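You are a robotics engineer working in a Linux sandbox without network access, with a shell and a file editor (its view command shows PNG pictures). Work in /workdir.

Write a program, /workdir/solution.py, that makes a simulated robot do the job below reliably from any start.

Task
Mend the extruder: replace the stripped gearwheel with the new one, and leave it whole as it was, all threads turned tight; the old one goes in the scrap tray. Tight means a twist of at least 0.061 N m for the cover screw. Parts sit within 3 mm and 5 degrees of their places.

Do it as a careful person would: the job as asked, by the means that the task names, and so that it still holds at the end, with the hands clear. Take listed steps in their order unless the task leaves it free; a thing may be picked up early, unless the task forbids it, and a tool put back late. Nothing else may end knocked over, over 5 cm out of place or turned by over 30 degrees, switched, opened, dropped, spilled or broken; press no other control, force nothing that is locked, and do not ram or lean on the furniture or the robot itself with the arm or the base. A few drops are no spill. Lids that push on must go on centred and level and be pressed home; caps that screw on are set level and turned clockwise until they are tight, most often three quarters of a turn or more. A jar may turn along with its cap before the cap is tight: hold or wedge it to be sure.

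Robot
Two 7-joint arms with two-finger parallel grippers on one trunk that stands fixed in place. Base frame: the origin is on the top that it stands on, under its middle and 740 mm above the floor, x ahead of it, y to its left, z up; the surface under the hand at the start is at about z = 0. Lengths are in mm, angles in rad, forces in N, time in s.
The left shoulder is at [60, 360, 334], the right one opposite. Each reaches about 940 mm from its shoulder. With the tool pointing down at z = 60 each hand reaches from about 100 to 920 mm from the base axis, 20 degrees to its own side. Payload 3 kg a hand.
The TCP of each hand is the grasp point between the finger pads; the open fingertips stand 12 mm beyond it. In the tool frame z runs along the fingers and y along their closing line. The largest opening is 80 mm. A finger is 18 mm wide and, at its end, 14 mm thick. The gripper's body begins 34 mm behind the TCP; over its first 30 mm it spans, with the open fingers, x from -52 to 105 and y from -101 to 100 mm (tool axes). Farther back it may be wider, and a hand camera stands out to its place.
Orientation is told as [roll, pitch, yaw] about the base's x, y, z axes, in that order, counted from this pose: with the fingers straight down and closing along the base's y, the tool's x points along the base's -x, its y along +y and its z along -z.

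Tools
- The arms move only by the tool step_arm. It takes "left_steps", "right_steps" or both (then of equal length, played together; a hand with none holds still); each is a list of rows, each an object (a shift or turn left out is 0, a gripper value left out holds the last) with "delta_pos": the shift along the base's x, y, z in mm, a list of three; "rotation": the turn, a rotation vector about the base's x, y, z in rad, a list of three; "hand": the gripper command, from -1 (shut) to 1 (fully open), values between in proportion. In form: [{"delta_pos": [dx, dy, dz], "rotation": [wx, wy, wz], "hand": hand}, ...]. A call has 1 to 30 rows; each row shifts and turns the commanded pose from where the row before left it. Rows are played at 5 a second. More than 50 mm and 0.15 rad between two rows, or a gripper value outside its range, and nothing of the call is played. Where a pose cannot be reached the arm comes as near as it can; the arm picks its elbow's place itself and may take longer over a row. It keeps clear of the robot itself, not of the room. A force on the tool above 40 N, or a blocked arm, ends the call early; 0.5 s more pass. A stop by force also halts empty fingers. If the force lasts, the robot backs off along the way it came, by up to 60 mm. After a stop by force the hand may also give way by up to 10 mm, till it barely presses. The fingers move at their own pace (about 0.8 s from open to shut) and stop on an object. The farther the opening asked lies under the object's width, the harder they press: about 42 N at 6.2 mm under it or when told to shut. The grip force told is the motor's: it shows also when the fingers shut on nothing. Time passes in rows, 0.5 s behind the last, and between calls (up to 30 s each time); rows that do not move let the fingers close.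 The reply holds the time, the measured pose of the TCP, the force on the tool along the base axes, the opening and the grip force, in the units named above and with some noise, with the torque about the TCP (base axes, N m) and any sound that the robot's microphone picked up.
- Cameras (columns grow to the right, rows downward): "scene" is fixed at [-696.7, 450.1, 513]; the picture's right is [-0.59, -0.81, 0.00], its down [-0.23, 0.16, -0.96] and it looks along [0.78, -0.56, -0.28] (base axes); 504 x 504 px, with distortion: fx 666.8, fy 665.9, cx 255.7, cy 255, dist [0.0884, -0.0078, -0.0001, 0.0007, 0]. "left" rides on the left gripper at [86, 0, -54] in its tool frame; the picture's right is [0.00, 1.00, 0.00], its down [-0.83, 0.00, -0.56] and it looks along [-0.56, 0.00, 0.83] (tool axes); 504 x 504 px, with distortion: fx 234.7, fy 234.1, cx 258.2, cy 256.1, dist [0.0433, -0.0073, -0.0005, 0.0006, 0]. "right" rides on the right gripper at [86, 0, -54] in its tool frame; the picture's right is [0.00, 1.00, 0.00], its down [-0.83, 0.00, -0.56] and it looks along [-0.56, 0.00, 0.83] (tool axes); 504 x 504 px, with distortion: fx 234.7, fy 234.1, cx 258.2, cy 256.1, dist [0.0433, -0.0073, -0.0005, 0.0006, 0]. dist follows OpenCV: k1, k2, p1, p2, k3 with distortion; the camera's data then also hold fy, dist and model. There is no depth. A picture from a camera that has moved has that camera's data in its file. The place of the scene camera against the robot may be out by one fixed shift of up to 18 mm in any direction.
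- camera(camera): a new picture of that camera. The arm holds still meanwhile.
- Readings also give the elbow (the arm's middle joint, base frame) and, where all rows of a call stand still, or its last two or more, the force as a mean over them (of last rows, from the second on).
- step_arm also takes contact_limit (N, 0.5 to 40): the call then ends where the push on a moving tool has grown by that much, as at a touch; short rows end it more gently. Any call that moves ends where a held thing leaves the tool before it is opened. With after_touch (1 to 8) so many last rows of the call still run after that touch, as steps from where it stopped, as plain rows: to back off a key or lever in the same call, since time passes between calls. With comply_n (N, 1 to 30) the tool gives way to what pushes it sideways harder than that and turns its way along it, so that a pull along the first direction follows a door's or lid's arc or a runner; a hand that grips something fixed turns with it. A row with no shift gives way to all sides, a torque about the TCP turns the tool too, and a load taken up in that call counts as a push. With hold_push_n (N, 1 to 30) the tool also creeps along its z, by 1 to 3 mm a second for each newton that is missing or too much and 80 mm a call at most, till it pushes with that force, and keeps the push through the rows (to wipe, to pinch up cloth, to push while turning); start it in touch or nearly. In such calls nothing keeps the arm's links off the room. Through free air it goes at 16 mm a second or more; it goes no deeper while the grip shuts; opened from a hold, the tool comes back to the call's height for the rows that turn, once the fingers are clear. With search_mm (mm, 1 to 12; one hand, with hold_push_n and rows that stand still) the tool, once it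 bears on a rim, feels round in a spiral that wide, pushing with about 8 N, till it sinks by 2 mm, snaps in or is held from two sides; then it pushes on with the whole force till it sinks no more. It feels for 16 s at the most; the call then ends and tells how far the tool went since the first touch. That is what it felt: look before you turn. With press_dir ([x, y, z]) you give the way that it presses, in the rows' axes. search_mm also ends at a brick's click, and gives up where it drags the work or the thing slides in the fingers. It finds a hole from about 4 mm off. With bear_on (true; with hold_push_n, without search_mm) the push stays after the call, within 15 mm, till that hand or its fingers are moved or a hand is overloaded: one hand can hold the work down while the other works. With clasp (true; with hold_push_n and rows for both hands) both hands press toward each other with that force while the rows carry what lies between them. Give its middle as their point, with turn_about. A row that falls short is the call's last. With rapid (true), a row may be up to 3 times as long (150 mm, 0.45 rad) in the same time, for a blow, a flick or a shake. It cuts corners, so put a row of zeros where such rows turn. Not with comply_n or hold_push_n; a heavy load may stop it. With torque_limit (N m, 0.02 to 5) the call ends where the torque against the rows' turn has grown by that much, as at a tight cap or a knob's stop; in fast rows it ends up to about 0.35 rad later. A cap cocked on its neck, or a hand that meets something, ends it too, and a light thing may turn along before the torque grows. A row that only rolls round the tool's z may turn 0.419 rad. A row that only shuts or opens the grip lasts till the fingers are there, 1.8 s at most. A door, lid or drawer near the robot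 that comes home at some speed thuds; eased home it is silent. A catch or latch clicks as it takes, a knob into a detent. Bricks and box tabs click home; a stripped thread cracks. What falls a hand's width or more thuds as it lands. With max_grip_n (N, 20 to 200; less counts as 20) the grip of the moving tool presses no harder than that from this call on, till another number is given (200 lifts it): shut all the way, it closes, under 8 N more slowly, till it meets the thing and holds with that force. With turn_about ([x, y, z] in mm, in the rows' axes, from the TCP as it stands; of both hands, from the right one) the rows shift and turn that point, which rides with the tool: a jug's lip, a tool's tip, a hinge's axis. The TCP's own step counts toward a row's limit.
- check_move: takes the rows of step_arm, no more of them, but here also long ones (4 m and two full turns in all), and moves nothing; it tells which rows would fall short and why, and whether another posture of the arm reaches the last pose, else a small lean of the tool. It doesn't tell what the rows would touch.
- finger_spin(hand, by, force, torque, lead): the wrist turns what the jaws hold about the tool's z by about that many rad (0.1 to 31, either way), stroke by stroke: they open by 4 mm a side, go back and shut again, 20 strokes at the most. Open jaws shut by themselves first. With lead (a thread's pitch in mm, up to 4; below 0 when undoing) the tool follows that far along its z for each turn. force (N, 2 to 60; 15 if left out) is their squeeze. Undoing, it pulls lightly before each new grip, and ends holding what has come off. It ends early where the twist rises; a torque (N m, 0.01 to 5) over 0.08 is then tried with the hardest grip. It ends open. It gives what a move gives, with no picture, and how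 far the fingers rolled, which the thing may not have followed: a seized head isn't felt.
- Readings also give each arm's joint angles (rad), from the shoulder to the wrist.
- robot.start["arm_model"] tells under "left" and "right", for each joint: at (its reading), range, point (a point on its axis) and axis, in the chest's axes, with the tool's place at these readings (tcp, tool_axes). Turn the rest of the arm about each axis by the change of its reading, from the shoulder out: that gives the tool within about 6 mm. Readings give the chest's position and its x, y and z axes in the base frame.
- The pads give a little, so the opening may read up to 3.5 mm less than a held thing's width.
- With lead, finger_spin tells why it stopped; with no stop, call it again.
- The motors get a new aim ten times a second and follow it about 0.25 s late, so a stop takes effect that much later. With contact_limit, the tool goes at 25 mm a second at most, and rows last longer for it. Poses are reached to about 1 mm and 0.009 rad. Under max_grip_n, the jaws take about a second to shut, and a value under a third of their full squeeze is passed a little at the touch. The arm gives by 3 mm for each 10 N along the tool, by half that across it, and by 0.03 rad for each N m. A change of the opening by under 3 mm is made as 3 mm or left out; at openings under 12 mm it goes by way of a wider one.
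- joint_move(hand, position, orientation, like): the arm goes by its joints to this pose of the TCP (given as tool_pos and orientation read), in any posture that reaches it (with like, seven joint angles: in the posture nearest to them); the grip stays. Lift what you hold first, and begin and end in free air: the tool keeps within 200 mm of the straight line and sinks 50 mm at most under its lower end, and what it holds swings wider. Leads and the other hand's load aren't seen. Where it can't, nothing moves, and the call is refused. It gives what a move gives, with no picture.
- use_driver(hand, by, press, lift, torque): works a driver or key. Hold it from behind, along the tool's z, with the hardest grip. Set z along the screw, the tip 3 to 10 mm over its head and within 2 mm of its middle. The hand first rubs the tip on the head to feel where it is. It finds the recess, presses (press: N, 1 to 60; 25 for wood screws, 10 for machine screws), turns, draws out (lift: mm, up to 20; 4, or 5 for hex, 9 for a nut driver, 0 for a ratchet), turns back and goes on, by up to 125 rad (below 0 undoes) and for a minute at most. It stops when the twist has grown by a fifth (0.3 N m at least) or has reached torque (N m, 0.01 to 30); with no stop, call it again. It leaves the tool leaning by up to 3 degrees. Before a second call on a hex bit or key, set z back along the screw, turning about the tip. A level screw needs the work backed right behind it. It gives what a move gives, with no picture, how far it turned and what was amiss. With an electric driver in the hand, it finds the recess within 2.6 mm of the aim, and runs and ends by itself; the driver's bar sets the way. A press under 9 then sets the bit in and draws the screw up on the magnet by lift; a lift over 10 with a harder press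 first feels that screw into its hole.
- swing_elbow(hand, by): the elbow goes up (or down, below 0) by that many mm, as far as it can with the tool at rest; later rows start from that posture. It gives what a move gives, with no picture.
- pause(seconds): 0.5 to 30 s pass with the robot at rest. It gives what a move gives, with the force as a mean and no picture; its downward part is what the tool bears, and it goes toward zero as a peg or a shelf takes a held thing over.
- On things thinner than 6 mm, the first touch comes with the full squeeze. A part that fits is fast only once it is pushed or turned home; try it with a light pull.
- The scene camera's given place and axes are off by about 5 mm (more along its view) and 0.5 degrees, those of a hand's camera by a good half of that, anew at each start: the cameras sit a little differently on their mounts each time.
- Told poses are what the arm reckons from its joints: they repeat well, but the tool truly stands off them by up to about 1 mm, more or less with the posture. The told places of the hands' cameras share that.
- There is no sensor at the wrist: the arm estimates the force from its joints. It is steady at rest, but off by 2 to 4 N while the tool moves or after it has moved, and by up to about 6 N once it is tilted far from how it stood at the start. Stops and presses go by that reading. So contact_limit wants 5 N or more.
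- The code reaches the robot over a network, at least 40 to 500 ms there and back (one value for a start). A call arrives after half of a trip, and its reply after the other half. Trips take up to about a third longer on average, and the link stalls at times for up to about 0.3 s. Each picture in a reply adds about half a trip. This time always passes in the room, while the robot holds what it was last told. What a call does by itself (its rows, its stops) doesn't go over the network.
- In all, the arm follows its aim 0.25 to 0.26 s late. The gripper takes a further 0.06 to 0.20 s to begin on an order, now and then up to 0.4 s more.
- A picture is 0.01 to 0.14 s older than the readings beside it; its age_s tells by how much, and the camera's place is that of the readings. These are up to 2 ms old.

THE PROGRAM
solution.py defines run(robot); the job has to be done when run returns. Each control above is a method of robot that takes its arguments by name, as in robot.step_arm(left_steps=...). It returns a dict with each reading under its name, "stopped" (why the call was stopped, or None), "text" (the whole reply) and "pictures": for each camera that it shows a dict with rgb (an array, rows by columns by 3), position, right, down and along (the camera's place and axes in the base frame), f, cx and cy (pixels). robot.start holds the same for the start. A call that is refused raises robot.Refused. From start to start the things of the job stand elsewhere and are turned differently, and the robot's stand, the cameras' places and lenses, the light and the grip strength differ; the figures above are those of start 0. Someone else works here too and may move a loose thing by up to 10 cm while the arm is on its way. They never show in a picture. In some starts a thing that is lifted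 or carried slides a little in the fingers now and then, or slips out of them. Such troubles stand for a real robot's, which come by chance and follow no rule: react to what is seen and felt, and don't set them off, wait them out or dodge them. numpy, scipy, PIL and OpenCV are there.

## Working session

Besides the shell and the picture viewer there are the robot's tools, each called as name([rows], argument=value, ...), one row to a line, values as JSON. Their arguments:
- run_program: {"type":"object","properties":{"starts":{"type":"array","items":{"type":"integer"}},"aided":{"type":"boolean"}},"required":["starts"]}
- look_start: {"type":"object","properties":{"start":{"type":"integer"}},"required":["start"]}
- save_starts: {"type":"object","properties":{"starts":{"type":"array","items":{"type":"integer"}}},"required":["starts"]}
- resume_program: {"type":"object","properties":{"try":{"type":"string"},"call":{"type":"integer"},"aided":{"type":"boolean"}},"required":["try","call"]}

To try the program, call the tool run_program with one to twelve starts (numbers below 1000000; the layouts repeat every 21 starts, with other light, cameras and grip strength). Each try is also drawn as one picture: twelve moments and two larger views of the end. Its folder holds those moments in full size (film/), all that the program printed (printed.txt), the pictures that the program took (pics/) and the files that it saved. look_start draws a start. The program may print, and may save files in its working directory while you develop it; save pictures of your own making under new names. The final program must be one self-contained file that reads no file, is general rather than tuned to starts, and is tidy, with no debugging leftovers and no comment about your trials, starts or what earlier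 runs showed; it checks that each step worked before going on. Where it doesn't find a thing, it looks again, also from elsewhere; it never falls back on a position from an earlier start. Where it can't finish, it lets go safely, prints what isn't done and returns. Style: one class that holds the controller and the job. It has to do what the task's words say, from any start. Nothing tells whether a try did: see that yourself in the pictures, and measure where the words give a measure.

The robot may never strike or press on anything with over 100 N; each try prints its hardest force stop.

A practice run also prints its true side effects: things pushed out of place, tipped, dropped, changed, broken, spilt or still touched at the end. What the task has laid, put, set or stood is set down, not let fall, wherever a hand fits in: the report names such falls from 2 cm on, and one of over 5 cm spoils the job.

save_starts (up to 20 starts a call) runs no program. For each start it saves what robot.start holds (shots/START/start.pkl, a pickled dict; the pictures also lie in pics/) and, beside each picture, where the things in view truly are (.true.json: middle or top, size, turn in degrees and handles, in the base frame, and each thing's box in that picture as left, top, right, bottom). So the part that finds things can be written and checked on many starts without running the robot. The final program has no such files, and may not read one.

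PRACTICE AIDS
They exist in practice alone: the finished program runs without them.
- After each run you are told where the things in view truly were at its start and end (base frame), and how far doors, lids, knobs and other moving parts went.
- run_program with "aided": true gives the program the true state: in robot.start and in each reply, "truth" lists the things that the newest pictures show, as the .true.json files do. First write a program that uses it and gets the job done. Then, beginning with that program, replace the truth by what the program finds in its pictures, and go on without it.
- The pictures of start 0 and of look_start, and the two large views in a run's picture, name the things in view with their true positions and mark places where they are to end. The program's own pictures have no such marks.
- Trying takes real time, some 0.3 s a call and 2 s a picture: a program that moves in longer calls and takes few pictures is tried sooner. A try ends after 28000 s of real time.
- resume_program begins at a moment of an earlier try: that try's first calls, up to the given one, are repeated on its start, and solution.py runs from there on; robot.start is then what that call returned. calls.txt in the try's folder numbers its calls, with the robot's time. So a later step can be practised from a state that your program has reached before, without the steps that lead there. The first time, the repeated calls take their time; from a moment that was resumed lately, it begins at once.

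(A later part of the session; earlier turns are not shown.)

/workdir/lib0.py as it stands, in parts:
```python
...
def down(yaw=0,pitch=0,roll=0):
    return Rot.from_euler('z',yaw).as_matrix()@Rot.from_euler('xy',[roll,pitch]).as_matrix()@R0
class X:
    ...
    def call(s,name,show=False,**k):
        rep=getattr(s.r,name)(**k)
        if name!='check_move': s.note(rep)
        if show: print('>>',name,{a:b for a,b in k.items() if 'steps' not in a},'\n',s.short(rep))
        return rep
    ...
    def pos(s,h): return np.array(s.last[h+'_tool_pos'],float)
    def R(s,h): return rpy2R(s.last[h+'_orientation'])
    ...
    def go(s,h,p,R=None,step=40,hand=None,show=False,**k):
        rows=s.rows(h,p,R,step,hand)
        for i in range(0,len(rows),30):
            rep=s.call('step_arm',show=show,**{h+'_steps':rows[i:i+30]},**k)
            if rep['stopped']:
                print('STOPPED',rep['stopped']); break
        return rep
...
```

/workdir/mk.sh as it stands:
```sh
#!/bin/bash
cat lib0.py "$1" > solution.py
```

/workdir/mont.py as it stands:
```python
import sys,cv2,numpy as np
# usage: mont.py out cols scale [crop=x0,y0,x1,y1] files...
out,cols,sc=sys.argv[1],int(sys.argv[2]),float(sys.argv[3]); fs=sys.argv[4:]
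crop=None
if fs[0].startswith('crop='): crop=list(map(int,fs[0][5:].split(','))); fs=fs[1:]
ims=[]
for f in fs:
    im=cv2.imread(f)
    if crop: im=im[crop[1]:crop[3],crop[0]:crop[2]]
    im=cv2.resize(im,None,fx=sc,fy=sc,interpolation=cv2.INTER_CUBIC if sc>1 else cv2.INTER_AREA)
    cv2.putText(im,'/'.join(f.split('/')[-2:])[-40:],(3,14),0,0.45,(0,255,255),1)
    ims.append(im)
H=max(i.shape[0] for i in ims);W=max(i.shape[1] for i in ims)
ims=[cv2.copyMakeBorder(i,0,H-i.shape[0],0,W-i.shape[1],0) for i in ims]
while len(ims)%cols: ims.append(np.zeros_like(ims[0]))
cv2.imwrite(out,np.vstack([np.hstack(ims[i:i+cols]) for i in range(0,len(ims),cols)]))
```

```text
wall1 1798364329.1096997

start 26: the program ran to its end; ended at 19 s after 12 calls; force stops 0; side effects: none; picture: runs/008_start26/film.png
truly, at the start (base frame, mm): gearwheel middle [149.0, -101.0, 16.0], turned 83.0 degrees; extruder cover middle [253.0, -205.0, 70.0], turned -90.0 degrees; cover screw middle [253.0, -178.0, 75.0], turned -90.0 degrees; cover screw middle [253.0, -232.0, 75.0], turned -90.0 degrees; stripped gearwheel middle [253.0, -210.0, 62.0], turned -90.0 degrees; scrap top [248.0, -55.0, 4.0], turned -90.0 degrees; red hex driver middle [220.0, -423.0, 78.0], turned -115.0 degrees; purple knob middle [225.0, -551.0, 10.0], turned -75.0 degrees; tool stand middle [210.0, -368.0, 23.0], turned -115.0 degrees; extruder leaflet middle [443.0, -240.0, 133.0], turned -97.0 degrees; brown mailer left lid wing middle [276.0, -652.0, 2.0], turned to 0.0 degrees (shut 90.0, open 0.0); brown mailer left back ear middle [184.0, -638.0, 2.0], turned to 0.0 degrees (shut 90.0, open 0.0); extruder body middle [253.0, -205.0, 37.0], turned -90.0 degrees; brown mailer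 left inner wall middle [95.0, -568.0, 2.0], turned to 0.0 degrees (shut 90.0, open 0.0); brown mailer left wall top middle [95.0, -600.0, 2.0], turned to 0.0 degrees (shut 90.0, open 0.0); brown mailer left outer wall middle [95.0, -632.0, 2.0], turned to 0.0 degrees (shut 90.0, open 0.0)
truly, at the end (base frame, mm): gearwheel middle [149.0, -101.0, 16.0], turned 83.0 degrees; extruder cover middle [253.0, -205.0, 70.0], turned -90.0 degrees; cover screw middle [253.0, -178.0, 75.0], turned -90.0 degrees; cover screw middle [253.0, -232.0, 75.0], turned -90.0 degrees; stripped gearwheel middle [253.0, -210.0, 62.0], turned -90.0 degrees; scrap top [248.0, -55.0, 4.0], turned -90.0 degrees; scrap tray middle [248.0, -55.0, 13.0], turned -90.0 degrees; extruder body middle [253.0, -205.0, 37.0], turned -90.0 degrees; fan grille middle [258.0, 105.0, 16.0], turned -90.0 degrees; extruder leaflet middle [443.0, -240.0, 133.0], turned -97.0 degrees; tool stand middle [210.0, -368.0, 23.0], turned -115.0 degrees; cowl screw middle [253.0, 179.0, 17.0], turned -90.0 degrees; cowl screw middle [253.0, 221.0, 17.0], turned -90.0 degrees; front cowl middle [346.0, 205.0, 15.0], turned -90.0 degrees
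truly, parts that move: brown mailer left lid wing turns from 90 (shut) to 0 (open) degrees: 0 at the start, 0 to 0 on the way, 0 at the end; brown mailer left back ear turns from 90 (shut) to 0 (open) degrees: 0 at the start, 0 to 0 on the way, 0 at the end; brown mailer left inner wall turns from 90 (shut) to 0 (open) degrees: 0 at the start, 0 to 0 on the way, 0 at the end; brown mailer left wall top turns from 90 (shut) to 0 (open) degrees: 0 at the start, 0 to 0 on the way, 0 at the end; brown mailer left outer wall turns from 90 (shut) to 0 (open) degrees: 0 at the start, 0 to 0 on the way, 0 at the end
wall0 1798364270.9500852
>> step_arm {} 
 t: 9.7 | tool_pos: [330.4, -289.5, 339.0] | orientation: [0.006, 0.353, 0.0] | contact_force: [-1.1, 1.0, 0.0] | torque: [-0.18, -0.17, 0.24] | gripper_width: 79.9 | grasp_force: 0.0
>> step_arm {} 
 t: 12.1 | tool_pos: [273.2, -205.7, 221.1] | orientation: [-0.007, -0.005, 0.002] | contact_force: [-1.9, -0.1, 0.7] | torque: [0.03, -0.35, 0.04] | gripper_width: 79.9 | grasp_force: 0.0
>> step_arm {} 
 t: 14.3 | tool_pos: [283.1, -205.1, 119.8] | orientation: [0.002, 0.0, 0.002] | contact_force: [-1.0, 1.4, -0.4] | torque: [-0.24, -0.03, -0.02] | gripper_width: 79.9 | grasp_force: 0.1
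>> step_arm {} 
 t: 18.4 | tool_pos: [149.2, -100.4, 219.9] | orientation: [-0.002, -0.002, -0.005] | contact_force: [-0.2, 0.6, 0.3] | torque: [0.05, -0.16, -0.02] | gripper_width: 79.9 | grasp_force: 0.1
wall1 1798364298.6830356

start 28: the program ran to its end; ended at 14 s after 12 calls; force stops 0; side effects: none; picture: runs/008_start28/film.png
truly, at the start (base frame, mm): gearwheel middle [141.0, -220.0, 16.0], turned -106.0 degrees; extruder cover middle [253.0, -155.0, 70.0], turned -90.0 degrees; cover screw middle [253.0, -182.0, 75.0], turned -90.0 degrees; scrap top [248.0, -5.0, 4.0], turned -90.0 degrees; red hex driver middle [319.0, -387.0, 78.0], turned -88.0 degrees; extruder leaflet middle [490.0, -153.0, 133.0], turned -91.0 degrees; blue hex driver middle [363.0, 140.0, 83.0], turned -90.0 degrees; mailer leaflet middle [554.0, -710.0, 133.0], turned -90.0 degrees; brown mailer left lid wing middle [276.0, -602.0, 2.0], turned to 0.0 degrees (shut 90.0, open 0.0); purple knob middle [225.0, -501.0, 10.0], turned -75.0 degrees; brown mailer tuck flap middle [360.0, -710.0, 2.0], turned to -0.0 degrees (shut 90.0, open 0.0); tool stand middle [285.0, -342.0, 23.0], turned -88.0 degrees; brown mailer lid middle [275.0, -710.0, 2.0], turned to -0.0 degrees (shut 90.0, open 0.0); brown mailer right lid wing middle [276.0, -818.0, 2.0], turned to 0.0 degrees (shut 90.0, open 0.0); scrap tray middle [248.0, -5.0, 13.0], turned -90.0 degrees
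truly, at the end (base frame, mm): gearwheel middle [141.0, -220.0, 16.0], turned -106.0 degrees; extruder cover middle [253.0, -155.0, 70.0], turned -90.0 degrees; cover screw middle [253.0, -128.0, 75.0], turned -90.0 degrees; cover screw middle [253.0, -182.0, 75.0], turned -90.0 degrees; stripped gearwheel middle [253.0, -160.0, 62.0], turned -90.0 degrees; scrap top [248.0, -5.0, 4.0], turned -90.0 degrees; extruder body middle [253.0, -155.0, 37.0], turned -90.0 degrees; red hex driver middle [319.0, -387.0, 78.0], turned -88.0 degrees; tool stand middle [285.0, -342.0, 23.0], turned -88.0 degrees; scrap tray middle [248.0, -5.0, 13.0], turned -90.0 degrees; extruder leaflet middle [490.0, -153.0, 133.0], turned -91.0 degrees; purple knob middle [225.0, -501.0, 10.0], turned -75.0 degrees; blue hex driver middle [363.0, 140.0, 83.0], turned -90.0 degrees; fan grille middle [258.0, 155.0, 16.0], turned -90.0 degrees; brown mailer right back ear middle [185.0, -832.0, 2.0], turned to 0.0 degrees (shut 90.0, open 0.0)
truly, parts that move: brown mailer left lid wing turns from 90 (shut) to 0 (open) degrees: 0 at the start, 0 to 0 on the way, 0 at the end; brown mailer tuck flap turns from 90 (shut) to 0 (open) degrees: -0 at the start, -0 to -0 on the way, -0 at the end; brown mailer lid turns from 90 (shut) to 0 (open) degrees: -0 at the start, -0 to -0 on the way, -0 at the end; brown mailer right lid wing turns from 90 (shut) to 0 (open) degrees: 0 at the start, 0 to 0 on the way, 0 at the end; brown mailer left inner wall turns from 90 (shut) to 0 (open) degrees: 0 at the start, 0 to 0 on the way, 0 at the end; brown mailer right back ear turns from 90 (shut) to 0 (open) degrees: 0 at the start, 0 to 0 on the way, 0 at the end
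wall0 1798364302.0549557
>> step_arm {} 
 t: 8.3 | tool_pos: [330.0, -289.8, 339.7] | orientation: [0.009, 0.351, 0.005] | contact_force: [-0.3, 2.0, -0.2] | torque: [-0.22, 0.02, 0.08] | gripper_width: 80.0 | grasp_force: 0.0
>> step_arm {} 
 t: 10.1 | tool_pos: [273.7, -153.9, 220.8] | orientation: [-0.008, -0.004, 0.004] | contact_force: [0.2, -0.6, -0.6] | torque: [0.08, 0.04, -0.04] | gripper_width: 80.0 | grasp_force: 0.0
>> step_arm {} 
 t: 11.3 | tool_pos: [283.5, -155.8, 119.5] | orientation: [0.0, 0.005, -0.005] | contact_force: [0.3, 0.6, 1.2] | torque: [-0.08, 0.11, -0.03] | gripper_width: 80.0 | grasp_force: 0.1
>> step_arm {} 
 t: 14.1 | tool_pos: [196.7, -192.8, 220.1] | orientation: [0.0, 0.002, -0.002] | contact_force: [-0.2, -0.1, 0.7] | torque: [0.09, 0.04, 0.02] | gripper_width: 80.0 | grasp_force: 0.1 | left hand out of reach, approached as far as the arm can: row 3 (row 3: the arm would meet the other arm; short by 26.0 mm and 0.0 rad)
wall1 1798364324.0031378

start 30: the program ran to its end; ended at 15 s after 12 calls; force stops 0; side effects: none; picture: runs/008_start30/film.png
truly, at the start (base frame, mm): gearwheel middle [282.0, -164.0, 16.0], turned -180.0 degrees; extruder cover middle [203.0, -155.0, 70.0], turned -90.0 degrees; cover screw middle [203.0, -128.0, 75.0], turned -90.0 degrees; cover screw middle [203.0, -182.0, 75.0], turned -90.0 degrees; stripped gearwheel middle [203.0, -160.0, 62.0], turned -90.0 degrees; scrap top [198.0, -5.0, 4.0], turned -90.0 degrees; mailer leaflet middle [504.0, -710.0, 133.0], turned -90.0 degrees; red hex driver middle [229.0, -364.0, 78.0], turned -85.0 degrees; brown mailer left lid wing middle [226.0, -602.0, 2.0], turned to 0.0 degrees (shut 90.0, open 0.0); brown mailer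 tuck flap middle [310.0, -710.0, 2.0], turned to -0.0 degrees (shut 90.0, open 0.0); extruder leaflet middle [421.0, -198.0, 133.0], turned -90.0 degrees; purple knob middle [175.0, -501.0, 10.0], turned -75.0 degrees; brown mailer lid middle [225.0, -710.0, 2.0], turned to -0.0 degrees (shut 90.0, open 0.0); tool stand middle [192.0, -321.0, 23.0], turned -85.0 degrees; brown mailer right lid wing middle [226.0, -818.0, 2.0], turned to 0.0 degrees (shut 90.0, open 0.0)
truly, at the end (base frame, mm): gearwheel middle [282.0, -164.0, 16.0], turned -180.0 degrees; extruder cover middle [203.0, -155.0, 70.0], turned -90.0 degrees; cover screw middle [203.0, -128.0, 75.0], turned -90.0 degrees; cover screw middle [203.0, -182.0, 75.0], turned -90.0 degrees; stripped gearwheel middle [203.0, -160.0, 62.0], turned -90.0 degrees; scrap top [198.0, -5.0, 4.0], turned -90.0 degrees; extruder leaflet middle [421.0, -198.0, 133.0], turned -90.0 degrees; extruder body middle [203.0, -155.0, 37.0], turned -90.0 degrees; red hex driver middle [229.0, -364.0, 78.0], turned -85.0 degrees; scrap tray middle [198.0, -5.0, 13.0], turned -90.0 degrees; tool stand middle [192.0, -321.0, 23.0], turned -85.0 degrees; fan grille middle [208.0, 155.0, 16.0], turned -90.0 degrees; purple knob middle [175.0, -501.0, 10.0], turned -75.0 degrees; brown mailer right lid wing middle [226.0, -818.0, 2.0], turned to 0.0 degrees (shut 90.0, open 0.0)
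truly, parts that move: brown mailer left lid wing turns from 90 (shut) to 0 (open) degrees: 0 at the start, 0 to 0 on the way, 0 at the end; brown mailer tuck flap turns from 90 (shut) to 0 (open) degrees: -0 at the start, -0 to -0 on the way, -0 at the end; brown mailer lid turns from 90 (shut) to 0 (open) degrees: -0 at the start, -0 to -0 on the way, -0 at the end; brown mailer right lid wing turns from 90 (shut) to 0 (open) degrees: 0 at the start, 0 to 0 on the way, 0 at the end; brown mailer left inner wall turns from 90 (shut) to 0 (open) degrees: 0 at the start, 0 to 0 on the way, 0 at the end
wall0 1798364270.65931
>> step_arm {} 
 t: 7.9 | tool_pos: [330.5, -290.4, 340.0] | orientation: [0.0, 0.354, -0.002] | contact_force: [-1.7, 0.1, -0.4] | torque: [-0.08, -0.29, 0.01] | gripper_width: 79.9 | grasp_force: 0.1
>> step_arm {} 
 t: 10.2 | tool_pos: [222.9, -153.8, 219.6] | orientation: [-0.01, 0.001, -0.002] | contact_force: [-0.4, -2.0, 0.0] | torque: [0.18, -0.07, 0.0] | gripper_width: 79.9 | grasp_force: 0.1
>> step_arm {} 
 t: 11.5 | tool_pos: [233.4, -155.5, 119.8] | orientation: [0.003, -0.002, -0.002] | contact_force: [-0.6, -1.6, 1.4] | torque: [0.3, -0.17, -0.04] | gripper_width: 79.9 | grasp_force: 0.2
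>> step_arm {} 
 t: 14.6 | tool_pos: [281.7, -164.1, 220.2] | orientation: [0.0, 0.007, 0.004] | contact_force: [-2.0, -0.3, 1.0] | torque: [0.05, -0.31, -0.03] | gripper_width: 79.9 | grasp_force: 0.0
wall1 1798364296.2612963

start 34: the program ran to its end; ended at 13 s after 12 calls; force stops 0; side effects: none; picture: runs/008_start34/film.png
truly, at the start (base frame, mm): gearwheel middle [247.0, -417.0, 20.0], turned 91.0 degrees; extruder cover middle [253.0, -205.0, 70.0], turned -90.0 degrees; cover screw middle [253.0, -178.0, 75.0], turned -90.0 degrees; cover screw middle [253.0, -232.0, 75.0], turned -90.0 degrees; stripped gearwheel middle [253.0, -210.0, 62.0], turned -90.0 degrees; scrap top [248.0, -55.0, 4.0], turned -90.0 degrees; red hex driver middle [301.0, -419.0, 78.0], turned -93.0 degrees; extruder leaflet middle [505.0, -207.0, 133.0], turned -85.0 degrees; blue hex driver middle [363.0, 90.0, 83.0], turned -90.0 degrees; purple knob middle [225.0, -551.0, 10.0], turned -75.0 degrees; brown mailer left lid wing middle [276.0, -652.0, 2.0], turned to 0.0 degrees (shut 90.0, open 0.0); tool stand middle [269.0, -372.0, 23.0], turned -93.0 degrees; mailer leaflet middle [554.0, -760.0, 133.0], turned -90.0 degrees; brown mailer left back ear middle [184.0, -638.0, 2.0], turned to 0.0 degrees (shut 90.0, open 0.0); brown mailer tuck flap middle [360.0, -760.0, 2.0], turned to -0.0 degrees (shut 90.0, open 0.0); brown mailer lid middle [275.0, -760.0, 2.0], turned to -0.0 degrees (shut 90.0, open 0.0)
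truly, at the end (base frame, mm): gearwheel middle [247.0, -417.0, 20.0], turned 91.0 degrees; extruder cover middle [253.0, -205.0, 70.0], turned -90.0 degrees; cover screw middle [253.0, -178.0, 75.0], turned -90.0 degrees; cover screw middle [253.0, -232.0, 75.0], turned -90.0 degrees; stripped gearwheel middle [253.0, -210.0, 62.0], turned -90.0 degrees; scrap top [248.0, -55.0, 4.0], turned -90.0 degrees; red hex driver middle [301.0, -419.0, 78.0], turned -93.0 degrees; extruder body middle [253.0, -205.0, 37.0], turned -90.0 degrees; tool stand middle [269.0, -372.0, 23.0], turned -93.0 degrees; extruder leaflet middle [505.0, -207.0, 133.0], turned -85.0 degrees; scrap tray middle [248.0, -55.0, 13.0], turned -90.0 degrees; purple knob middle [225.0, -551.0, 10.0], turned -75.0 degrees; blue hex driver middle [363.0, 90.0, 83.0], turned -90.0 degrees; brown mailer left back ear middle [184.0, -638.0, 2.0], turned to 0.0 degrees (shut 90.0, open 0.0); brown mailer left lid wing middle [276.0, -652.0, 2.0], turned to 0.0 degrees (shut 90.0, open 0.0); fan grille middle [258.0, 105.0, 16.0], turned -90.0 degrees
truly, parts that move: brown mailer left lid wing turns from 90 (shut) to 0 (open) degrees: 0 at the start, 0 to 0 on the way, 0 at the end; brown mailer left back ear turns from 90 (shut) to 0 (open) degrees: 0 at the start, 0 to 0 on the way, 0 at the end; brown mailer tuck flap turns from 90 (shut) to 0 (open) degrees: -0 at the start, -0 to -0 on the way, -0 at the end; brown mailer lid turns from 90 (shut) to 0 (open) degrees: -0 at the start, -0 to -0 on the way, -0 at the end; brown mailer left inner wall turns from 90 (shut) to 0 (open) degrees: 0 at the start, 0 to 0 on the way, 0 at the end
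wall0 1798364307.013973
>> step_arm {} 
 t: 8.1 | tool_pos: [330.5, -290.3, 339.7] | orientation: [0.005, 0.354, -0.002] | contact_force: [-0.2, -1.2, -1.9] | torque: [0.16, 0.09, -0.16] | gripper_width: 79.9 | grasp_force: 0.1
>> step_arm {} 
 t: 9.6 | tool_pos: [272.8, -204.7, 220.5] | orientation: [-0.012, -0.005, -0.002] | contact_force: [0.5, -2.1, -2.8] | torque: [0.36, 0.05, -0.02] | gripper_width: 79.9 | grasp_force: 0.2
>> step_arm {} 
 t: 10.8 | tool_pos: [283.3, -205.7, 119.8] | orientation: [0.007, 0.002, 0.007] | contact_force: [-0.7, -1.5, -2.0] | torque: [0.15, -0.01, 0.05] | gripper_width: 79.9 | grasp_force: 0.2
>> step_arm {} 
 t: 13.1 | tool_pos: [264.6, -277.9, 219.9] | orientation: [0.005, 0.0, -0.002] | contact_force: [-0.3, -1.2, -2.0] | torque: [0.12, -0.02, -0.02] | gripper_width: 79.9 | grasp_force: 0.1 | left hand out of reach, approached as far as the arm can: row 2 (row 2: the arm would meet the other arm; short by 12.0 mm and 0.0 rad)
wall1 1798364330.0431254

start 35: the program ran to its end; ended at 16 s after 12 calls; force stops 0; side effects: none; picture: runs/008_start35/film.png
truly, at the start (base frame, mm): gearwheel middle [283.0, -363.0, 20.0], turned -114.0 degrees; extruder cover middle [253.0, -205.0, 70.0], turned -90.0 degrees; cover screw middle [253.0, -178.0, 75.0], turned -90.0 degrees; cover screw middle [253.0, -232.0, 75.0], turned -90.0 degrees; scrap top [248.0, -55.0, 4.0], turned -90.0 degrees; blue hex driver middle [363.0, 90.0, 83.0], turned -90.0 degrees; red hex driver middle [248.0, -417.0, 78.0], turned -109.0 degrees; extruder leaflet middle [499.0, -216.0, 133.0], turned -101.0 degrees; purple knob middle [225.0, -551.0, 10.0], turned -75.0 degrees; scrap tray middle [248.0, -55.0, 13.0],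 turned -90.0 degrees; fan grille middle [258.0, 105.0, 16.0], turned -90.0 degrees; brown mailer left lid wing middle [276.0, -652.0, 2.0], turned to 0.0 degrees (shut 90.0, open 0.0); front cowl middle [345.0, 205.0, 15.0], turned -90.0 degrees; tool stand middle [231.0, -363.0, 23.0], turned -109.0 degrees; brown mailer left back ear middle [184.0, -638.0, 2.0], turned to 0.0 degrees (shut 90.0, open 0.0); extruder body middle [253.0, -205.0, 37.0], turned -90.0 degrees
truly, at the end (base frame, mm): gearwheel middle [283.0, -363.0, 20.0], turned -114.0 degrees; extruder cover middle [253.0, -205.0, 70.0], turned -90.0 degrees; cover screw middle [253.0, -178.0, 75.0], turned -90.0 degrees; cover screw middle [253.0, -232.0, 75.0], turned -90.0 degrees; stripped gearwheel middle [253.0, -210.0, 62.0], turned -90.0 degrees; scrap top [248.0, -55.0, 4.0], turned -90.0 degrees; red hex driver middle [248.0, -417.0, 78.0], turned -109.0 degrees; tool stand middle [231.0, -363.0, 23.0], turned -109.0 degrees; extruder body middle [253.0, -205.0, 37.0], turned -90.0 degrees; purple knob middle [225.0, -551.0, 10.0], turned -75.0 degrees; extruder leaflet middle [499.0, -216.0, 133.0], turned -101.0 degrees; brown mailer left inner wall middle [95.0, -568.0, 2.0], turned to 0.0 degrees (shut 90.0, open 0.0); brown mailer left lid wing middle [276.0, -652.0, 2.0], turned to 0.0 degrees (shut 90.0, open 0.0); brown mailer left back ear middle [184.0, -638.0, 2.0], turned to 0.0 degrees (shut 90.0, open 0.0); scrap tray middle [248.0, -55.0, 13.0], turned -90.0 degrees; brown mailer left outer wall middle [95.0, -632.0, 2.0], turned to 0.0 degrees (shut 90.0, open 0.0)
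truly, parts that move: brown mailer left lid wing turns from 90 (shut) to 0 (open) degrees: 0 at the start, 0 to 0 on the way, 0 at the end; brown mailer left back ear turns from 90 (shut) to 0 (open) degrees: 0 at the start, 0 to 0 on the way, 0 at the end; brown mailer left inner wall turns from 90 (shut) to 0 (open) degrees: 0 at the start, 0 to 0 on the way, 0 at the end; brown mailer left outer wall turns from 90 (shut) to 0 (open) degrees: 0 at the start, 0 to 0 on the way, 0 at the end
wall0 1798364242.0500784
>> step_arm {} 
 t: 7.6 | tool_pos: [330.6, -289.4, 340.0] | orientation: [-0.002, 0.356, -0.002] | contact_force: [1.1, -0.5, 0.7] | torque: [-0.05, 0.3, 0.16] | gripper_width: 79.9 | grasp_force: 0.0
>> step_arm {} 
 t: 9.4 | tool_pos: [272.8, -205.4, 220.3] | orientation: [-0.009, -0.002, -0.002] | contact_force: [-0.3, 0.0, -0.9] | torque: [0.01, 0.09, 0.06] | gripper_width: 79.9 | grasp_force: 0.0
>> step_arm {} 
 t: 10.7 | tool_pos: [282.9, -205.3, 119.8] | orientation: [0.009, 0.0, 0.004] | contact_force: [1.2, -0.9, 0.3] | torque: [-0.02, 0.16, 0.09] | gripper_width: 79.9 | grasp_force: 0.0
>> step_arm {} 
 t: 15.9 | tool_pos: [282.2, -362.9, 219.4] | orientation: [0.004, 0.003, -0.001] | contact_force: [-0.3, 0.4, 0.5] | torque: [-0.33, 0.01, 0.15] | gripper_width: 79.9 | grasp_force: 0.1
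wall1 1798364265.7044926

start 36: the program ran to its end; ended at 15 s after 12 calls; force stops 0; side effects: none; picture: runs/008_start36/film.png
truly, at the start (base frame, mm): gearwheel middle [223.0, -365.0, 20.0], turned -156.0 degrees; extruder cover middle [253.0, -205.0, 70.0], turned -90.0 degrees; stripped gearwheel middle [253.0, -210.0, 62.0], turned -90.0 degrees; scrap top [248.0, -55.0, 4.0], turned -90.0 degrees; extruder leaflet middle [502.0, -215.0, 133.0], turned -91.0 degrees; red hex driver middle [268.0, -420.0, 78.0], turned -80.0 degrees; blue hex driver middle [363.0, 90.0, 83.0], turned -90.0 degrees; mailer leaflet middle [554.0, -760.0, 133.0], turned -90.0 degrees; brown mailer left lid wing middle [276.0, -652.0, 2.0], turned to 0.0 degrees (shut 90.0, open 0.0); tool stand middle [226.0, -381.0, 23.0], turned -80.0 degrees; scrap tray middle [248.0, -55.0, 13.0], turned -90.0 degrees; extruder body middle [253.0, -205.0, 37.0], turned -90.0 degrees; brown mailer tuck flap middle [360.0, -760.0, 2.0], turned to -0.0 degrees (shut 90.0, open 0.0); fan grille middle [258.0, 105.0, 16.0], turned -90.0 degrees
truly, at the end (base frame, mm): gearwheel middle [223.0, -365.0, 20.0], turned -156.0 degrees; extruder cover middle [253.0, -205.0, 70.0], turned -90.0 degrees; cover screw middle [253.0, -178.0, 75.0], turned -90.0 degrees; cover screw middle [253.0, -232.0, 75.0], turned -90.0 degrees; stripped gearwheel middle [253.0, -210.0, 62.0], turned -90.0 degrees; scrap top [248.0, -55.0, 4.0], turned -90.0 degrees; red hex driver middle [268.0, -420.0, 78.0], turned -80.0 degrees; extruder body middle [253.0, -205.0, 37.0], turned -90.0 degrees; tool stand middle [226.0, -381.0, 23.0], turned -80.0 degrees; extruder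 leaflet middle [502.0, -215.0, 133.0], turned -91.0 degrees; scrap tray middle [248.0, -55.0, 13.0], turned -90.0 degrees; purple knob middle [225.0, -551.0, 10.0], turned -75.0 degrees; blue hex driver middle [363.0, 90.0, 83.0], turned -90.0 degrees; brown mailer left inner wall middle [95.0, -568.0, 2.0], turned to 0.0 degrees (shut 90.0, open 0.0); fan grille middle [258.0, 105.0, 16.0], turned -90.0 degrees; brown mailer left back ear middle [184.0, -638.0, 2.0], turned to 0.0 degrees (shut 90.0, open 0.0)
truly, parts that move: brown mailer left lid wing turns from 90 (shut) to 0 (open) degrees: 0 at the start, 0 to 0 on the way, 0 at the end; brown mailer tuck flap turns from 90 (shut) to 0 (open) degrees: -0 at the start, -0 to -0 on the way, -0 at the end; brown mailer left inner wall turns from 90 (shut) to 0 (open) degrees: 0 at the start, 0 to 0 on the way, 0 at the end; brown mailer left back ear turns from 90 (shut) to 0 (open) degrees: 0 at the start, 0 to 0 on the way, 0 at the end
wall0 1798364304.24967
>> step_arm {} 
 t: 8.7 | tool_pos: [329.4, -289.4, 338.8] | orientation: [0.0, 0.353, -0.003] | contact_force: [-3.3, -0.1, 0.6] | torque: [0.04, -0.19, -0.09] | gripper_width: 80.1 | grasp_force: 0.1
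>> step_arm {} 
 t: 10.4 | tool_pos: [274.0, -205.0, 221.3] | orientation: [-0.007, -0.007, 0.004] | contact_force: [-2.4, -0.1, 0.9] | torque: [0.02, -0.29, 0.12] | gripper_width: 80.1 | grasp_force: 0.0
>> step_arm {} 
 t: 11.7 | tool_pos: [283.1, -204.4, 119.4] | orientation: [0.002, 0.0, 0.004] | contact_force: [-2.1, 0.4, 0.0] | torque: [0.02, -0.2, 0.04] | gripper_width: 80.1 | grasp_force: 0.1
>> step_arm {} 
 t: 14.3 | tool_pos: [253.6, -266.9, 219.9] | orientation: [0.005, 0.004, -0.007] | contact_force: [-2.3, 1.7, 1.4] | torque: [-0.13, -0.09, -0.04] | gripper_width: 80.1 | grasp_force: 0.0 | left hand out of reach, approached as far as the arm can: row 2 (row 2: the arm would meet the other arm; short by 20.0 mm and 0.0 rad)
wall1 1798364328.1205487

start 37: the program ran to its end; ended at 15 s after 12 calls; force stops 0; side effects: none; picture: runs/008_start37/film.png
truly, at the start (base frame, mm): gearwheel middle [251.0, -416.0, 16.0], turned -156.0 degrees; extruder cover middle [253.0, -305.0, 70.0], turned -90.0 degrees; cover screw middle [253.0, -278.0, 75.0], turned -90.0 degrees; scrap top [248.0, -155.0, 4.0], turned -90.0 degrees; blue hex driver middle [363.0, -10.0, 83.0], turned -90.0 degrees; extruder leaflet middle [503.0, -312.0, 133.0], turned -102.0 degrees; red hex driver middle [183.0, -527.0, 78.0], turned -97.0 degrees; print head leaflet middle [532.0, 235.0, 133.0], turned -90.0 degrees; front cowl middle [345.0, 105.0, 15.0], turned -90.0 degrees; fan grille middle [258.0, 5.0, 16.0], turned -90.0 degrees; scrap tray middle [248.0, -155.0, 13.0], turned -90.0 degrees; cowl screw middle [253.0, 79.0, 17.0], turned -90.0 degrees; mailer leaflet middle [554.0, -860.0, 133.0], turned -90.0 degrees; brown mailer left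 lid wing middle [276.0, -752.0, 2.0], turned to 0.0 degrees (shut 90.0, open 0.0); extruder body middle [253.0, -305.0, 37.0], turned -90.0 degrees; light switch rocker middle [734.0, -850.0, 453.0], turned to 7.0 degrees (shut -7.0, open 7.0)
truly, at the end (base frame, mm): gearwheel middle [251.0, -416.0, 16.0], turned -156.0 degrees; extruder cover middle [253.0, -305.0, 70.0], turned -90.0 degrees; cover screw middle [253.0, -278.0, 75.0], turned -90.0 degrees; cover screw middle [253.0, -332.0, 75.0], turned -90.0 degrees; stripped gearwheel middle [253.0, -310.0, 62.0], turned -90.0 degrees; scrap top [248.0, -155.0, 4.0], turned -90.0 degrees; extruder body middle [253.0, -305.0, 37.0], turned -90.0 degrees; red hex driver middle [183.0, -527.0, 78.0], turned -97.0 degrees; tool stand middle [155.0, -477.0, 23.0], turned -97.0 degrees; extruder leaflet middle [503.0, -312.0, 133.0], turned -102.0 degrees; scrap tray middle [248.0, -155.0, 13.0], turned -90.0 degrees; blue hex driver middle [363.0, -10.0, 83.0], turned -90.0 degrees; purple knob middle [225.0, -651.0, 10.0], turned -75.0 degrees; fan grille middle [258.0, 5.0, 16.0], turned -90.0 degrees; brown mailer left inner wall middle [95.0, -668.0, 2.0], turned to 0.0 degrees (shut 90.0, open 0.0); brown mailer left wall top middle [95.0, -700.0, 2.0], turned to 0.0 degrees (shut 90.0, open 0.0)
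truly, parts that move: brown mailer left lid wing turns from 90 (shut) to 0 (open) degrees: 0 at the start, 0 to 0 on the way, 0 at the end; light switch rocker turns from -7 (shut) to 7 (open) degrees: 7 at the start, 7 to 7 on the way, 7 at the end; brown mailer left inner wall turns from 90 (shut) to 0 (open) degrees: 0 at the start, 0 to 0 on the way, 0 at the end; brown mailer left wall top turns from 90 (shut) to 0 (open) degrees: 0 at the start, 0 to 0 on the way, 0 at the end
wall0 1798364270.60363
>> step_arm {} 
 t: 7.7 | tool_pos: [330.4, -289.0, 339.4] | orientation: [-0.003, 0.356, -0.003] | contact_force: [1.7, 0.1, -0.2] | torque: [-0.14, 0.33, -0.2] | gripper_width: 80.1 | grasp_force: 0.0
>> step_arm {} 
 t: 9.0 | tool_pos: [291.6, -300.5, 256.1] | orientation: [0.0, 0.11, -0.002] | contact_force: [0.0, -0.7, -1.1] | torque: [-0.03, 0.11, 0.09] | gripper_width: 80.1 | grasp_force: 0.1 | left hand out of reach, approached as far as the arm can: row 3 (row 3: the arm would meet the other arm; short by 40.0 mm and 0.105 rad)
>> step_arm {} 
 t: 11.1 | tool_pos: [282.8, -305.4, 120.4] | orientation: [0.002, -0.002, -0.002] | contact_force: [0.5, -0.5, 1.0] | torque: [0.04, 0.15, 0.22] | gripper_width: 80.1 | grasp_force: 0.0
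>> step_arm {} 
 t: 15.0 | tool_pos: [263.0, -350.6, 219.3] | orientation: [-0.002, 0.002, 0.004] | contact_force: [0.7, 0.7, 0.7] | torque: [0.01, 0.12, 0.06] | gripper_width: 80.1 | grasp_force: 0.2 | left hand out of reach, approached as far as the arm can: row 2 (row 2: the arm would meet the other arm; short by 29.0 mm and 0.0 rad)
wall1 1798364296.1493094

start 38: the program ran to its end; ended at 15 s after 12 calls; force stops 0; side effects: none; picture: runs/008_start38/film.png
truly, at the start (base frame, mm): gearwheel middle [210.0, -315.0, 26.0], turned -82.0 degrees; extruder cover middle [253.0, -205.0, 70.0], turned -90.0 degrees; scrap top [248.0, -55.0, 4.0], turned -90.0 degrees; extruder leaflet middle [458.0, -232.0, 133.0], turned -94.0 degrees; red hex driver middle [226.0, -426.0, 78.0], turned -120.0 degrees; blue hex driver middle [363.0, 90.0, 83.0], turned -90.0 degrees; purple knob middle [225.0, -551.0, 10.0], turned -75.0 degrees; mailer leaflet middle [554.0, -760.0, 133.0], turned -90.0 degrees; tool stand middle [220.0, -369.0, 23.0], turned -120.0 degrees; brown mailer left lid wing middle [276.0, -652.0, 2.0], turned to 0.0 degrees (shut 90.0, open 0.0); extruder body middle [253.0, -205.0, 37.0], turned -90.0 degrees; scrap tray middle [248.0, -55.0, 13.0], turned -90.0 degrees
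truly, at the end (base frame, mm): gearwheel middle [210.0, -315.0, 26.0], turned -82.0 degrees; extruder cover middle [253.0, -205.0, 70.0], turned -90.0 degrees; cover screw middle [253.0, -178.0, 75.0], turned -90.0 degrees; cover screw middle [253.0, -232.0, 75.0], turned -90.0 degrees; stripped gearwheel middle [253.0, -210.0, 62.0], turned -90.0 degrees; scrap top [248.0, -55.0, 4.0], turned -90.0 degrees; red hex driver middle [226.0, -426.0, 78.0], turned -120.0 degrees; extruder body middle [253.0, -205.0, 37.0], turned -90.0 degrees; tool stand middle [220.0, -369.0, 23.0], turned -120.0 degrees; extruder leaflet middle [458.0, -232.0, 133.0], turned -94.0 degrees; scrap tray middle [248.0, -55.0, 13.0], turned -90.0 degrees; purple knob middle [225.0, -551.0, 10.0], turned -75.0 degrees; fan grille middle [258.0, 105.0, 16.0], turned -90.0 degrees; brown mailer left back ear middle [184.0, -638.0, 2.0], turned to 0.0 degrees (shut 90.0, open 0.0)
truly, parts that move: brown mailer left lid wing turns from 90 (shut) to 0 (open) degrees: 0 at the start, 0 to 0 on the way, 0 at the end; brown mailer left inner wall turns from 90 (shut) to 0 (open) degrees: 0 at the start, 0 to 0 on the way, 0 at the end; brown mailer left back ear turns from 90 (shut) to 0 (open) degrees: 0 at the start, 0 to 0 on the way, 0 at the end
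wall0 1798364242.2275054
>> step_arm {} 
 t: 8.8 | tool_pos: [329.7, -289.7, 342.0] | orientation: [-0.002, 0.349, 0.0] | contact_force: [0.8, -1.1, -1.5] | torque: [0.06, 0.16, -0.02] | gripper_width: 80.1 | grasp_force: 0.1
>> step_arm {} 
 t: 11.1 | tool_pos: [272.3, -205.3, 218.7] | orientation: [0.002, 0.005, 0.004] | contact_force: [-0.3, -2.6, 0.3] | torque: [0.4, 0.04, 0.05] | gripper_width: 80.1 | grasp_force: 0.0
>> step_arm {} 
 t: 12.3 | tool_pos: [283.2, -204.9, 120.2] | orientation: [0.0, 0.0, -0.005] | contact_force: [0.6, -0.2, 1.0] | torque: [0.2, 0.14, 0.24] | gripper_width: 80.1 | grasp_force: 0.1
>> step_arm {} 
 t: 14.7 | tool_pos: [244.7, -254.6, 219.6] | orientation: [0.004, -0.002, 0.003] | contact_force: [1.2, 0.2, -0.2] | torque: [-0.09, 0.34, 0.1] | gripper_width: 80.1 | grasp_force: 0.1 | left hand out of reach, approached as far as the arm can: row 2 (row 2: the arm would meet the other arm; short by 28.0 mm and 0.0 rad)
wall1 1798364263.4475915

start 40: the program ran to its end; ended at 16 s after 12 calls; force stops 0; side effects: none; picture: runs/008_start40/film.png
truly, at the start (base frame, mm): gearwheel middle [315.0, -410.0, 16.0], turned -10.0 degrees; extruder cover middle [253.0, -305.0, 70.0], turned -90.0 degrees; cover screw middle [253.0, -278.0, 75.0], turned -90.0 degrees; cover screw middle [253.0, -332.0, 75.0], turned -90.0 degrees; stripped gearwheel middle [253.0, -310.0, 62.0], turned -90.0 degrees; red hex driver middle [204.0, -519.0, 78.0], turned -104.0 degrees; blue hex driver middle [363.0, -10.0, 83.0], turned -90.0 degrees; purple knob middle [225.0, -651.0, 10.0], turned -75.0 degrees; extruder leaflet middle [474.0, -306.0, 133.0], turned -88.0 degrees; brown mailer left lid wing middle [276.0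, -752.0, 2.0], turned to 0.0 degrees (shut 90.0, open 0.0); print head leaflet middle [532.0, 235.0, 133.0], turned -90.0 degrees; tool stand middle [183.0, -466.0, 23.0], turned -104.0 degrees; mailer leaflet middle [554.0, -860.0, 133.0], turned -90.0 degrees; front cowl middle [345.0, 105.0, 15.0], turned -90.0 degrees; brown mailer tuck flap middle [360.0, -860.0, 2.0], turned to -0.0 degrees (shut 90.0, open 0.0); extruder body middle [253.0, -305.0, 37.0], turned -90.0 degrees
truly, at the end (base frame, mm): gearwheel middle [315.0, -410.0, 16.0], turned -10.0 degrees; extruder cover middle [253.0, -305.0, 70.0], turned -90.0 degrees; cover screw middle [253.0, -278.0, 75.0], turned -90.0 degrees; cover screw middle [253.0, -332.0, 75.0], turned -90.0 degrees; stripped gearwheel middle [253.0, -310.0, 62.0], turned -90.0 degrees; scrap top [248.0, -155.0, 4.0], turned -90.0 degrees; red hex driver middle [204.0, -519.0, 78.0], turned -104.0 degrees; extruder body middle [253.0, -305.0, 37.0], turned -90.0 degrees; extruder leaflet middle [474.0, -306.0, 133.0], turned -88.0 degrees; tool stand middle [183.0, -466.0, 23.0], turned -104.0 degrees; scrap tray middle [248.0, -155.0, 13.0], turned -90.0 degrees; purple knob middle [225.0, -651.0, 10.0], turned -75.0 degrees; blue hex driver middle [363.0, -10.0, 83.0], turned -90.0 degrees; brown mailer left inner wall middle [95.0, -668.0, 2.0], turned to 0.0 degrees (shut 90.0, open 0.0); brown mailer left lid wing middle [276.0, -752.0, 2.0], turned to 0.0 degrees (shut 90.0, open 0.0); brown mailer left back ear middle [185.0, -738.0, 2.0], turned to 0.0 degrees (shut 90.0, open 0.0)
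truly, parts that move: brown mailer left lid wing turns from 90 (shut) to 0 (open) degrees: 0 at the start, 0 to 0 on the way, 0 at the end; brown mailer tuck flap turns from 90 (shut) to 0 (open) degrees: -0 at the start, -0 to -0 on the way, -0 at the end; brown mailer left inner wall turns from 90 (shut) to 0 (open) degrees: 0 at the start, 0 to 0 on the way, 0 at the end; brown mailer left back ear turns from 90 (shut) to 0 (open) degrees: 0 at the start, 0 to 0 on the way, 0 at the end
wall0 1798364272.9756985
>> step_arm {} 
 t: 7.9 | tool_pos: [330.6, -289.5, 339.8] | orientation: [0.002, 0.351, -0.004] | contact_force: [-0.6, -1.6, 0.7] | torque: [0.19, -0.02, -0.11] | gripper_width: 79.9 | grasp_force: 0.1
>> step_arm {} 
 t: 9.7 | tool_pos: [294.1, -299.3, 267.1] | orientation: [0.002, 0.134, -0.002] | contact_force: [0.9, -2.0, -0.5] | torque: [0.14, 0.2, 0.06] | gripper_width: 79.9 | grasp_force: 0.1 | left hand out of reach, approached as far as the arm can: row 2 (row 2: the arm would meet the other arm; short by 7.0 mm and 0.017 rad)
>> step_arm {} 
 t: 11.8 | tool_pos: [284.0, -305.4, 120.2] | orientation: [-0.002, -0.002, 0.002] | contact_force: [1.6, -1.0, 0.7] | torque: [0.05, 0.13, 0.03] | gripper_width: 79.9 | grasp_force: 0.1
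>> step_arm {} 
 t: 15.7 | tool_pos: [303.9, -382.9, 218.4] | orientation: [0.005, 0.007, -0.005] | contact_force: [-1.0, -0.9, 0.2] | torque: [0.01, -0.05, 0.03] | gripper_width: 79.9 | grasp_force: 0.0 | left hand out of reach, approached as far as the arm can: row 3 (row 3: the arm would meet the other arm; short by 28.0 mm and 0.0 rad)
wall1 1798364299.9340804
```

```bash
cd /workdir; grep -H wall runs/*/printed.txt | tail -24
```

```text
runs/008_start21/printed.txt:wall0 1798364243.2382324
runs/008_start21/printed.txt:wall1 1798364267.186153
runs/008_start23/printed.txt:wall0 1798364245.1345303
runs/008_start23/printed.txt:wall1 1798364268.2939162
runs/008_start24/printed.txt:wall0 1798364304.6090655
runs/008_start24/printed.txt:wall1 1798364329.1096997
runs/008_start26/printed.txt:wall0 1798364270.9500852
runs/008_start26/printed.txt:wall1 1798364298.6830356
runs/008_start28/printed.txt:wall0 1798364302.0549557
runs/008_start28/printed.txt:wall1 1798364324.0031378
runs/008_start30/printed.txt:wall0 1798364270.65931
runs/008_start30/printed.txt:wall1 1798364296.2612963
runs/008_start34/printed.txt:wall0 1798364307.013973
runs/008_start34/printed.txt:wall1 1798364330.0431254
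runs/008_start35/printed.txt:wall0 1798364242.0500784
runs/008_start35/printed.txt:wall1 1798364265.7044926
runs/008_start36/printed.txt:wall0 1798364304.24967
runs/008_start36/printed.txt:wall1 1798364328.1205487
runs/008_start37/printed.txt:wall0 1798364270.60363
runs/008_start37/printed.txt:wall1 1798364296.1493094
runs/008_start38/printed.txt:wall0 1798364242.2275054
runs/008_start38/printed.txt:wall1 1798364263.4475915
runs/008_start40/printed.txt:wall0 1798364272.9756985
runs/008_start40/printed.txt:wall1 1798364299.9340804
```

```bash
cd /workdir; python3 mont.py tmp/a.png 3 1.05 $(for s in 21 23 24 30 34 38; do echo runs/008_start$s/over1.png; done)
```

```text
(no output)
```

View /workdir/tmp/a.png

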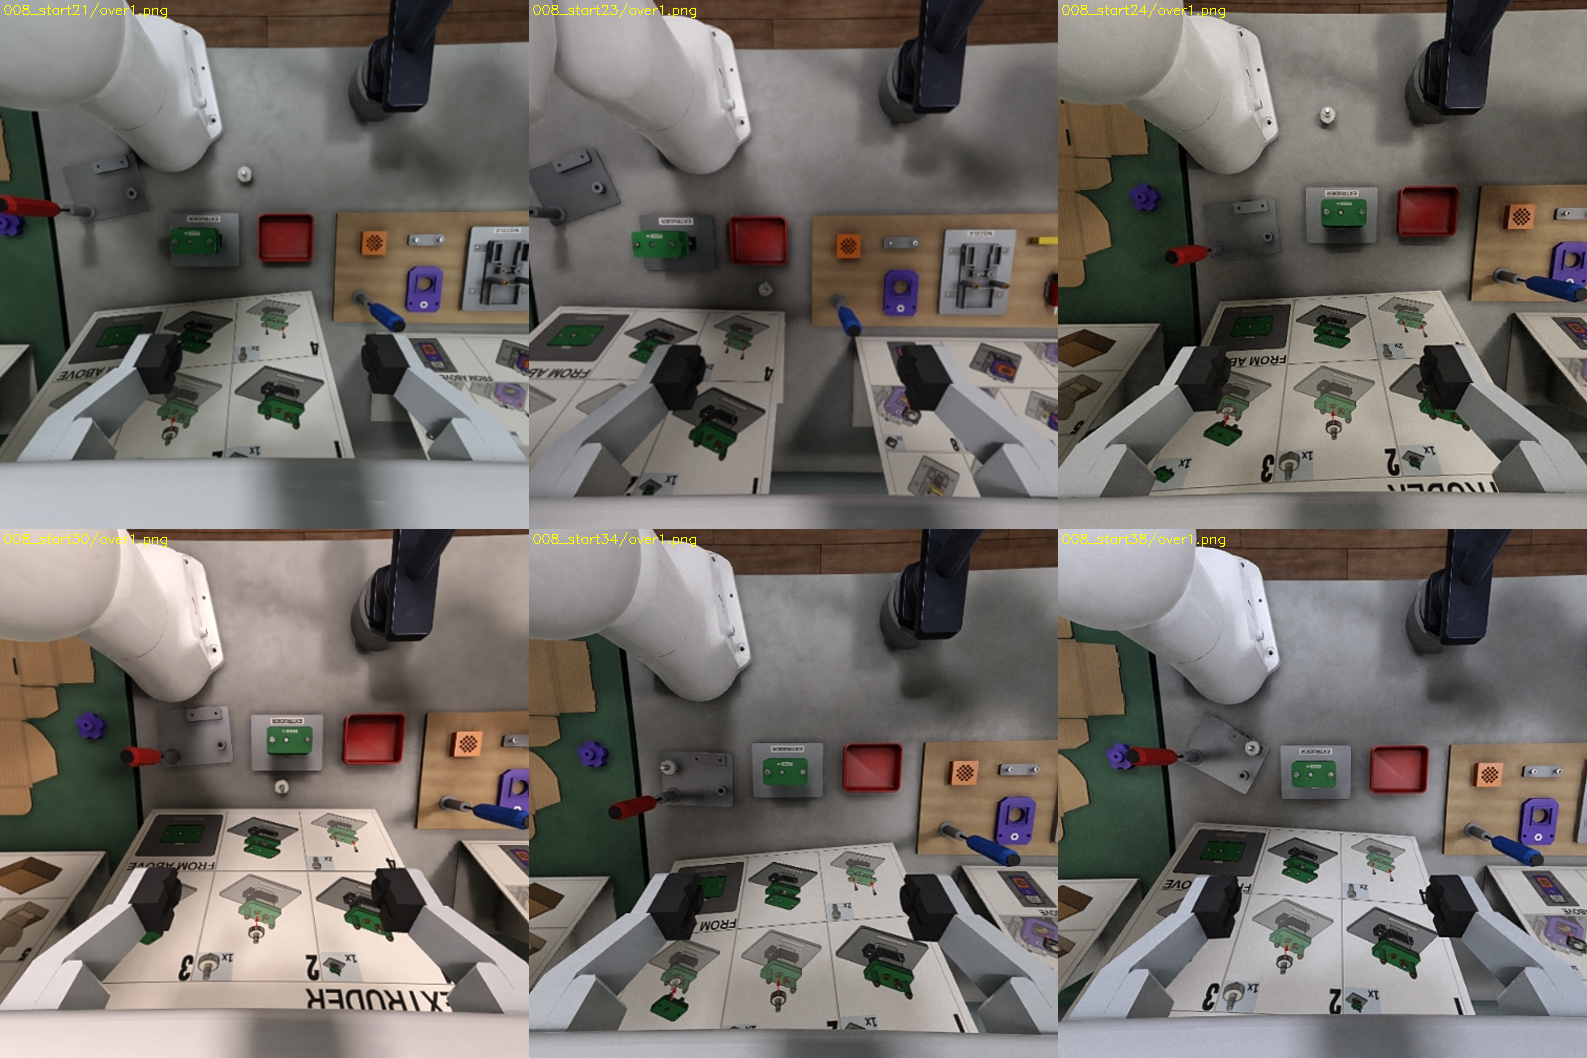

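```bash
cd /workdir; cat > e6.py <<'E'
import time
def chk(x,h,poses):
    rows=[]; p=x.pos(h); R=x.R(h)
    for (q,S) in poses:
        rows.append({'delta_pos':(np.array(q,float)-p).tolist(),'rotation':Rot.from_matrix(S@R.T).as_rotvec().tolist()}); p=np.array(q,float); R=S
    rep=x.r.check_move(**{h+'_steps':rows})
    return rep
def run(robot):
    x=X(robot); h='left'
    p=x.pos('right'); q=x.pos(h)
    x.call('step_arm',right_steps=[{'delta_pos':[0,0,(450-p[2])/5]}]*5,left_steps=[{'delta_pos':[0,0,(380-q[2])/5]}]*5)
    x.go('right',[200,-820,450],down(-1.0),step=48)
    x.go(h,[300,-150,250],down(),step=48)
    f=open('log.txt','w')
    t0=time.time()
    for P,yaw in [((253,-378,90),0),((253,-432,90),0),((39,-180,35),0),((39,-180,35),-1.5),((137,-228,35),-0.7)]:
        rep=chk(x,h,[((P[0],P[1],P[2]+60),down(yaw)),(P,down(yaw))])
        print(P,yaw,{k:v for k,v in rep.items() if k not in('truth','pictures')},time.time()-t0,file=f)
    for P,yaw in [((253,-378,90),0),((253,-432,90),0)]:
        rep=chk(x,'right',[((P[0],P[1],P[2]+60),down(yaw)),(P,down(yaw))])
        print(P,yaw,{k:v for k,v in rep.items() if k not in('truth','pictures')},time.time()-t0,file=f)
E
./mk.sh e6.py
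```

```text
(no output)
```

run_program(starts=[2])

```text
start 2: the program ran to its end; ended at 7 s after 10 calls; force stops 0; side effects: none; picture: runs/009_start2/film.png
truly, at the start (base frame, mm): gearwheel middle [339.0, -247.0, 16.0], turned 176.0 degrees; extruder cover middle [253.0, -405.0, 70.0], turned -90.0 degrees; cover screw middle [253.0, -378.0, 75.0], turned -90.0 degrees; cover screw middle [253.0, -432.0, 75.0], turned -90.0 degrees; stripped gearwheel middle [253.0, -410.0, 62.0], turned -90.0 degrees; scrap top [248.0, -255.0, 4.0], turned -90.0 degrees; extruder leaflet middle [475.0, -424.0, 133.0], turned -92.0 degrees; red hex driver middle [204.0, -612.0, 78.0], turned -70.0 degrees; extruder body middle [253.0, -405.0, 37.0], turned -90.0 degrees; blue hex driver middle [363.0, -110.0, 83.0], turned -90.0 degrees; print head leaflet middle [532.0, 135.0, 133.0], turned -90.0 degrees; tool stand middle [157.0, -580.0, 23.0], turned -70.0 degrees; scrap tray middle [248.0, -255.0, 13.0], turned -90.0 degrees; front cowl middle [346.0, 5.0, 15.0], turned -90.0 degrees; purple knob middle [225.0, -751.0, 10.0], turned -75.0 degrees
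truly, at the end (base frame, mm): gearwheel middle [339.0, -247.0, 16.0], turned 176.0 degrees; extruder cover middle [253.0, -405.0, 70.0], turned -90.0 degrees; cover screw middle [253.0, -378.0, 75.0], turned -90.0 degrees; cover screw middle [253.0, -432.0, 75.0], turned -90.0 degrees; scrap top [248.0, -255.0, 4.0], turned -90.0 degrees; blue hex driver middle [363.0, -110.0, 83.0], turned -90.0 degrees; fan grille middle [258.0, -95.0, 16.0], turned -90.0 degrees; cowl screw middle [253.0, -21.0, 17.0], turned -90.0 degrees; scrap tray middle [248.0, -255.0, 13.0], turned -90.0 degrees; front cowl middle [346.0, 5.0, 15.0], turned -90.0 degrees; cowl screw middle [253.0, 21.0, 17.0], turned -90.0 degrees; extruder body middle [253.0, -405.0, 37.0], turned -90.0 degrees; extruder leaflet middle [475.0, -424.0, 133.0], turned -92.0 degrees; print head jig middle [308.0, 135.0, 33.0], turned -90.0 degrees; print head board middle [308.0, 135.0, 26.0], turned -90.0 degrees; print head leaflet middle [532.0, 135.0, 133.0], turned -90.0 degrees
```

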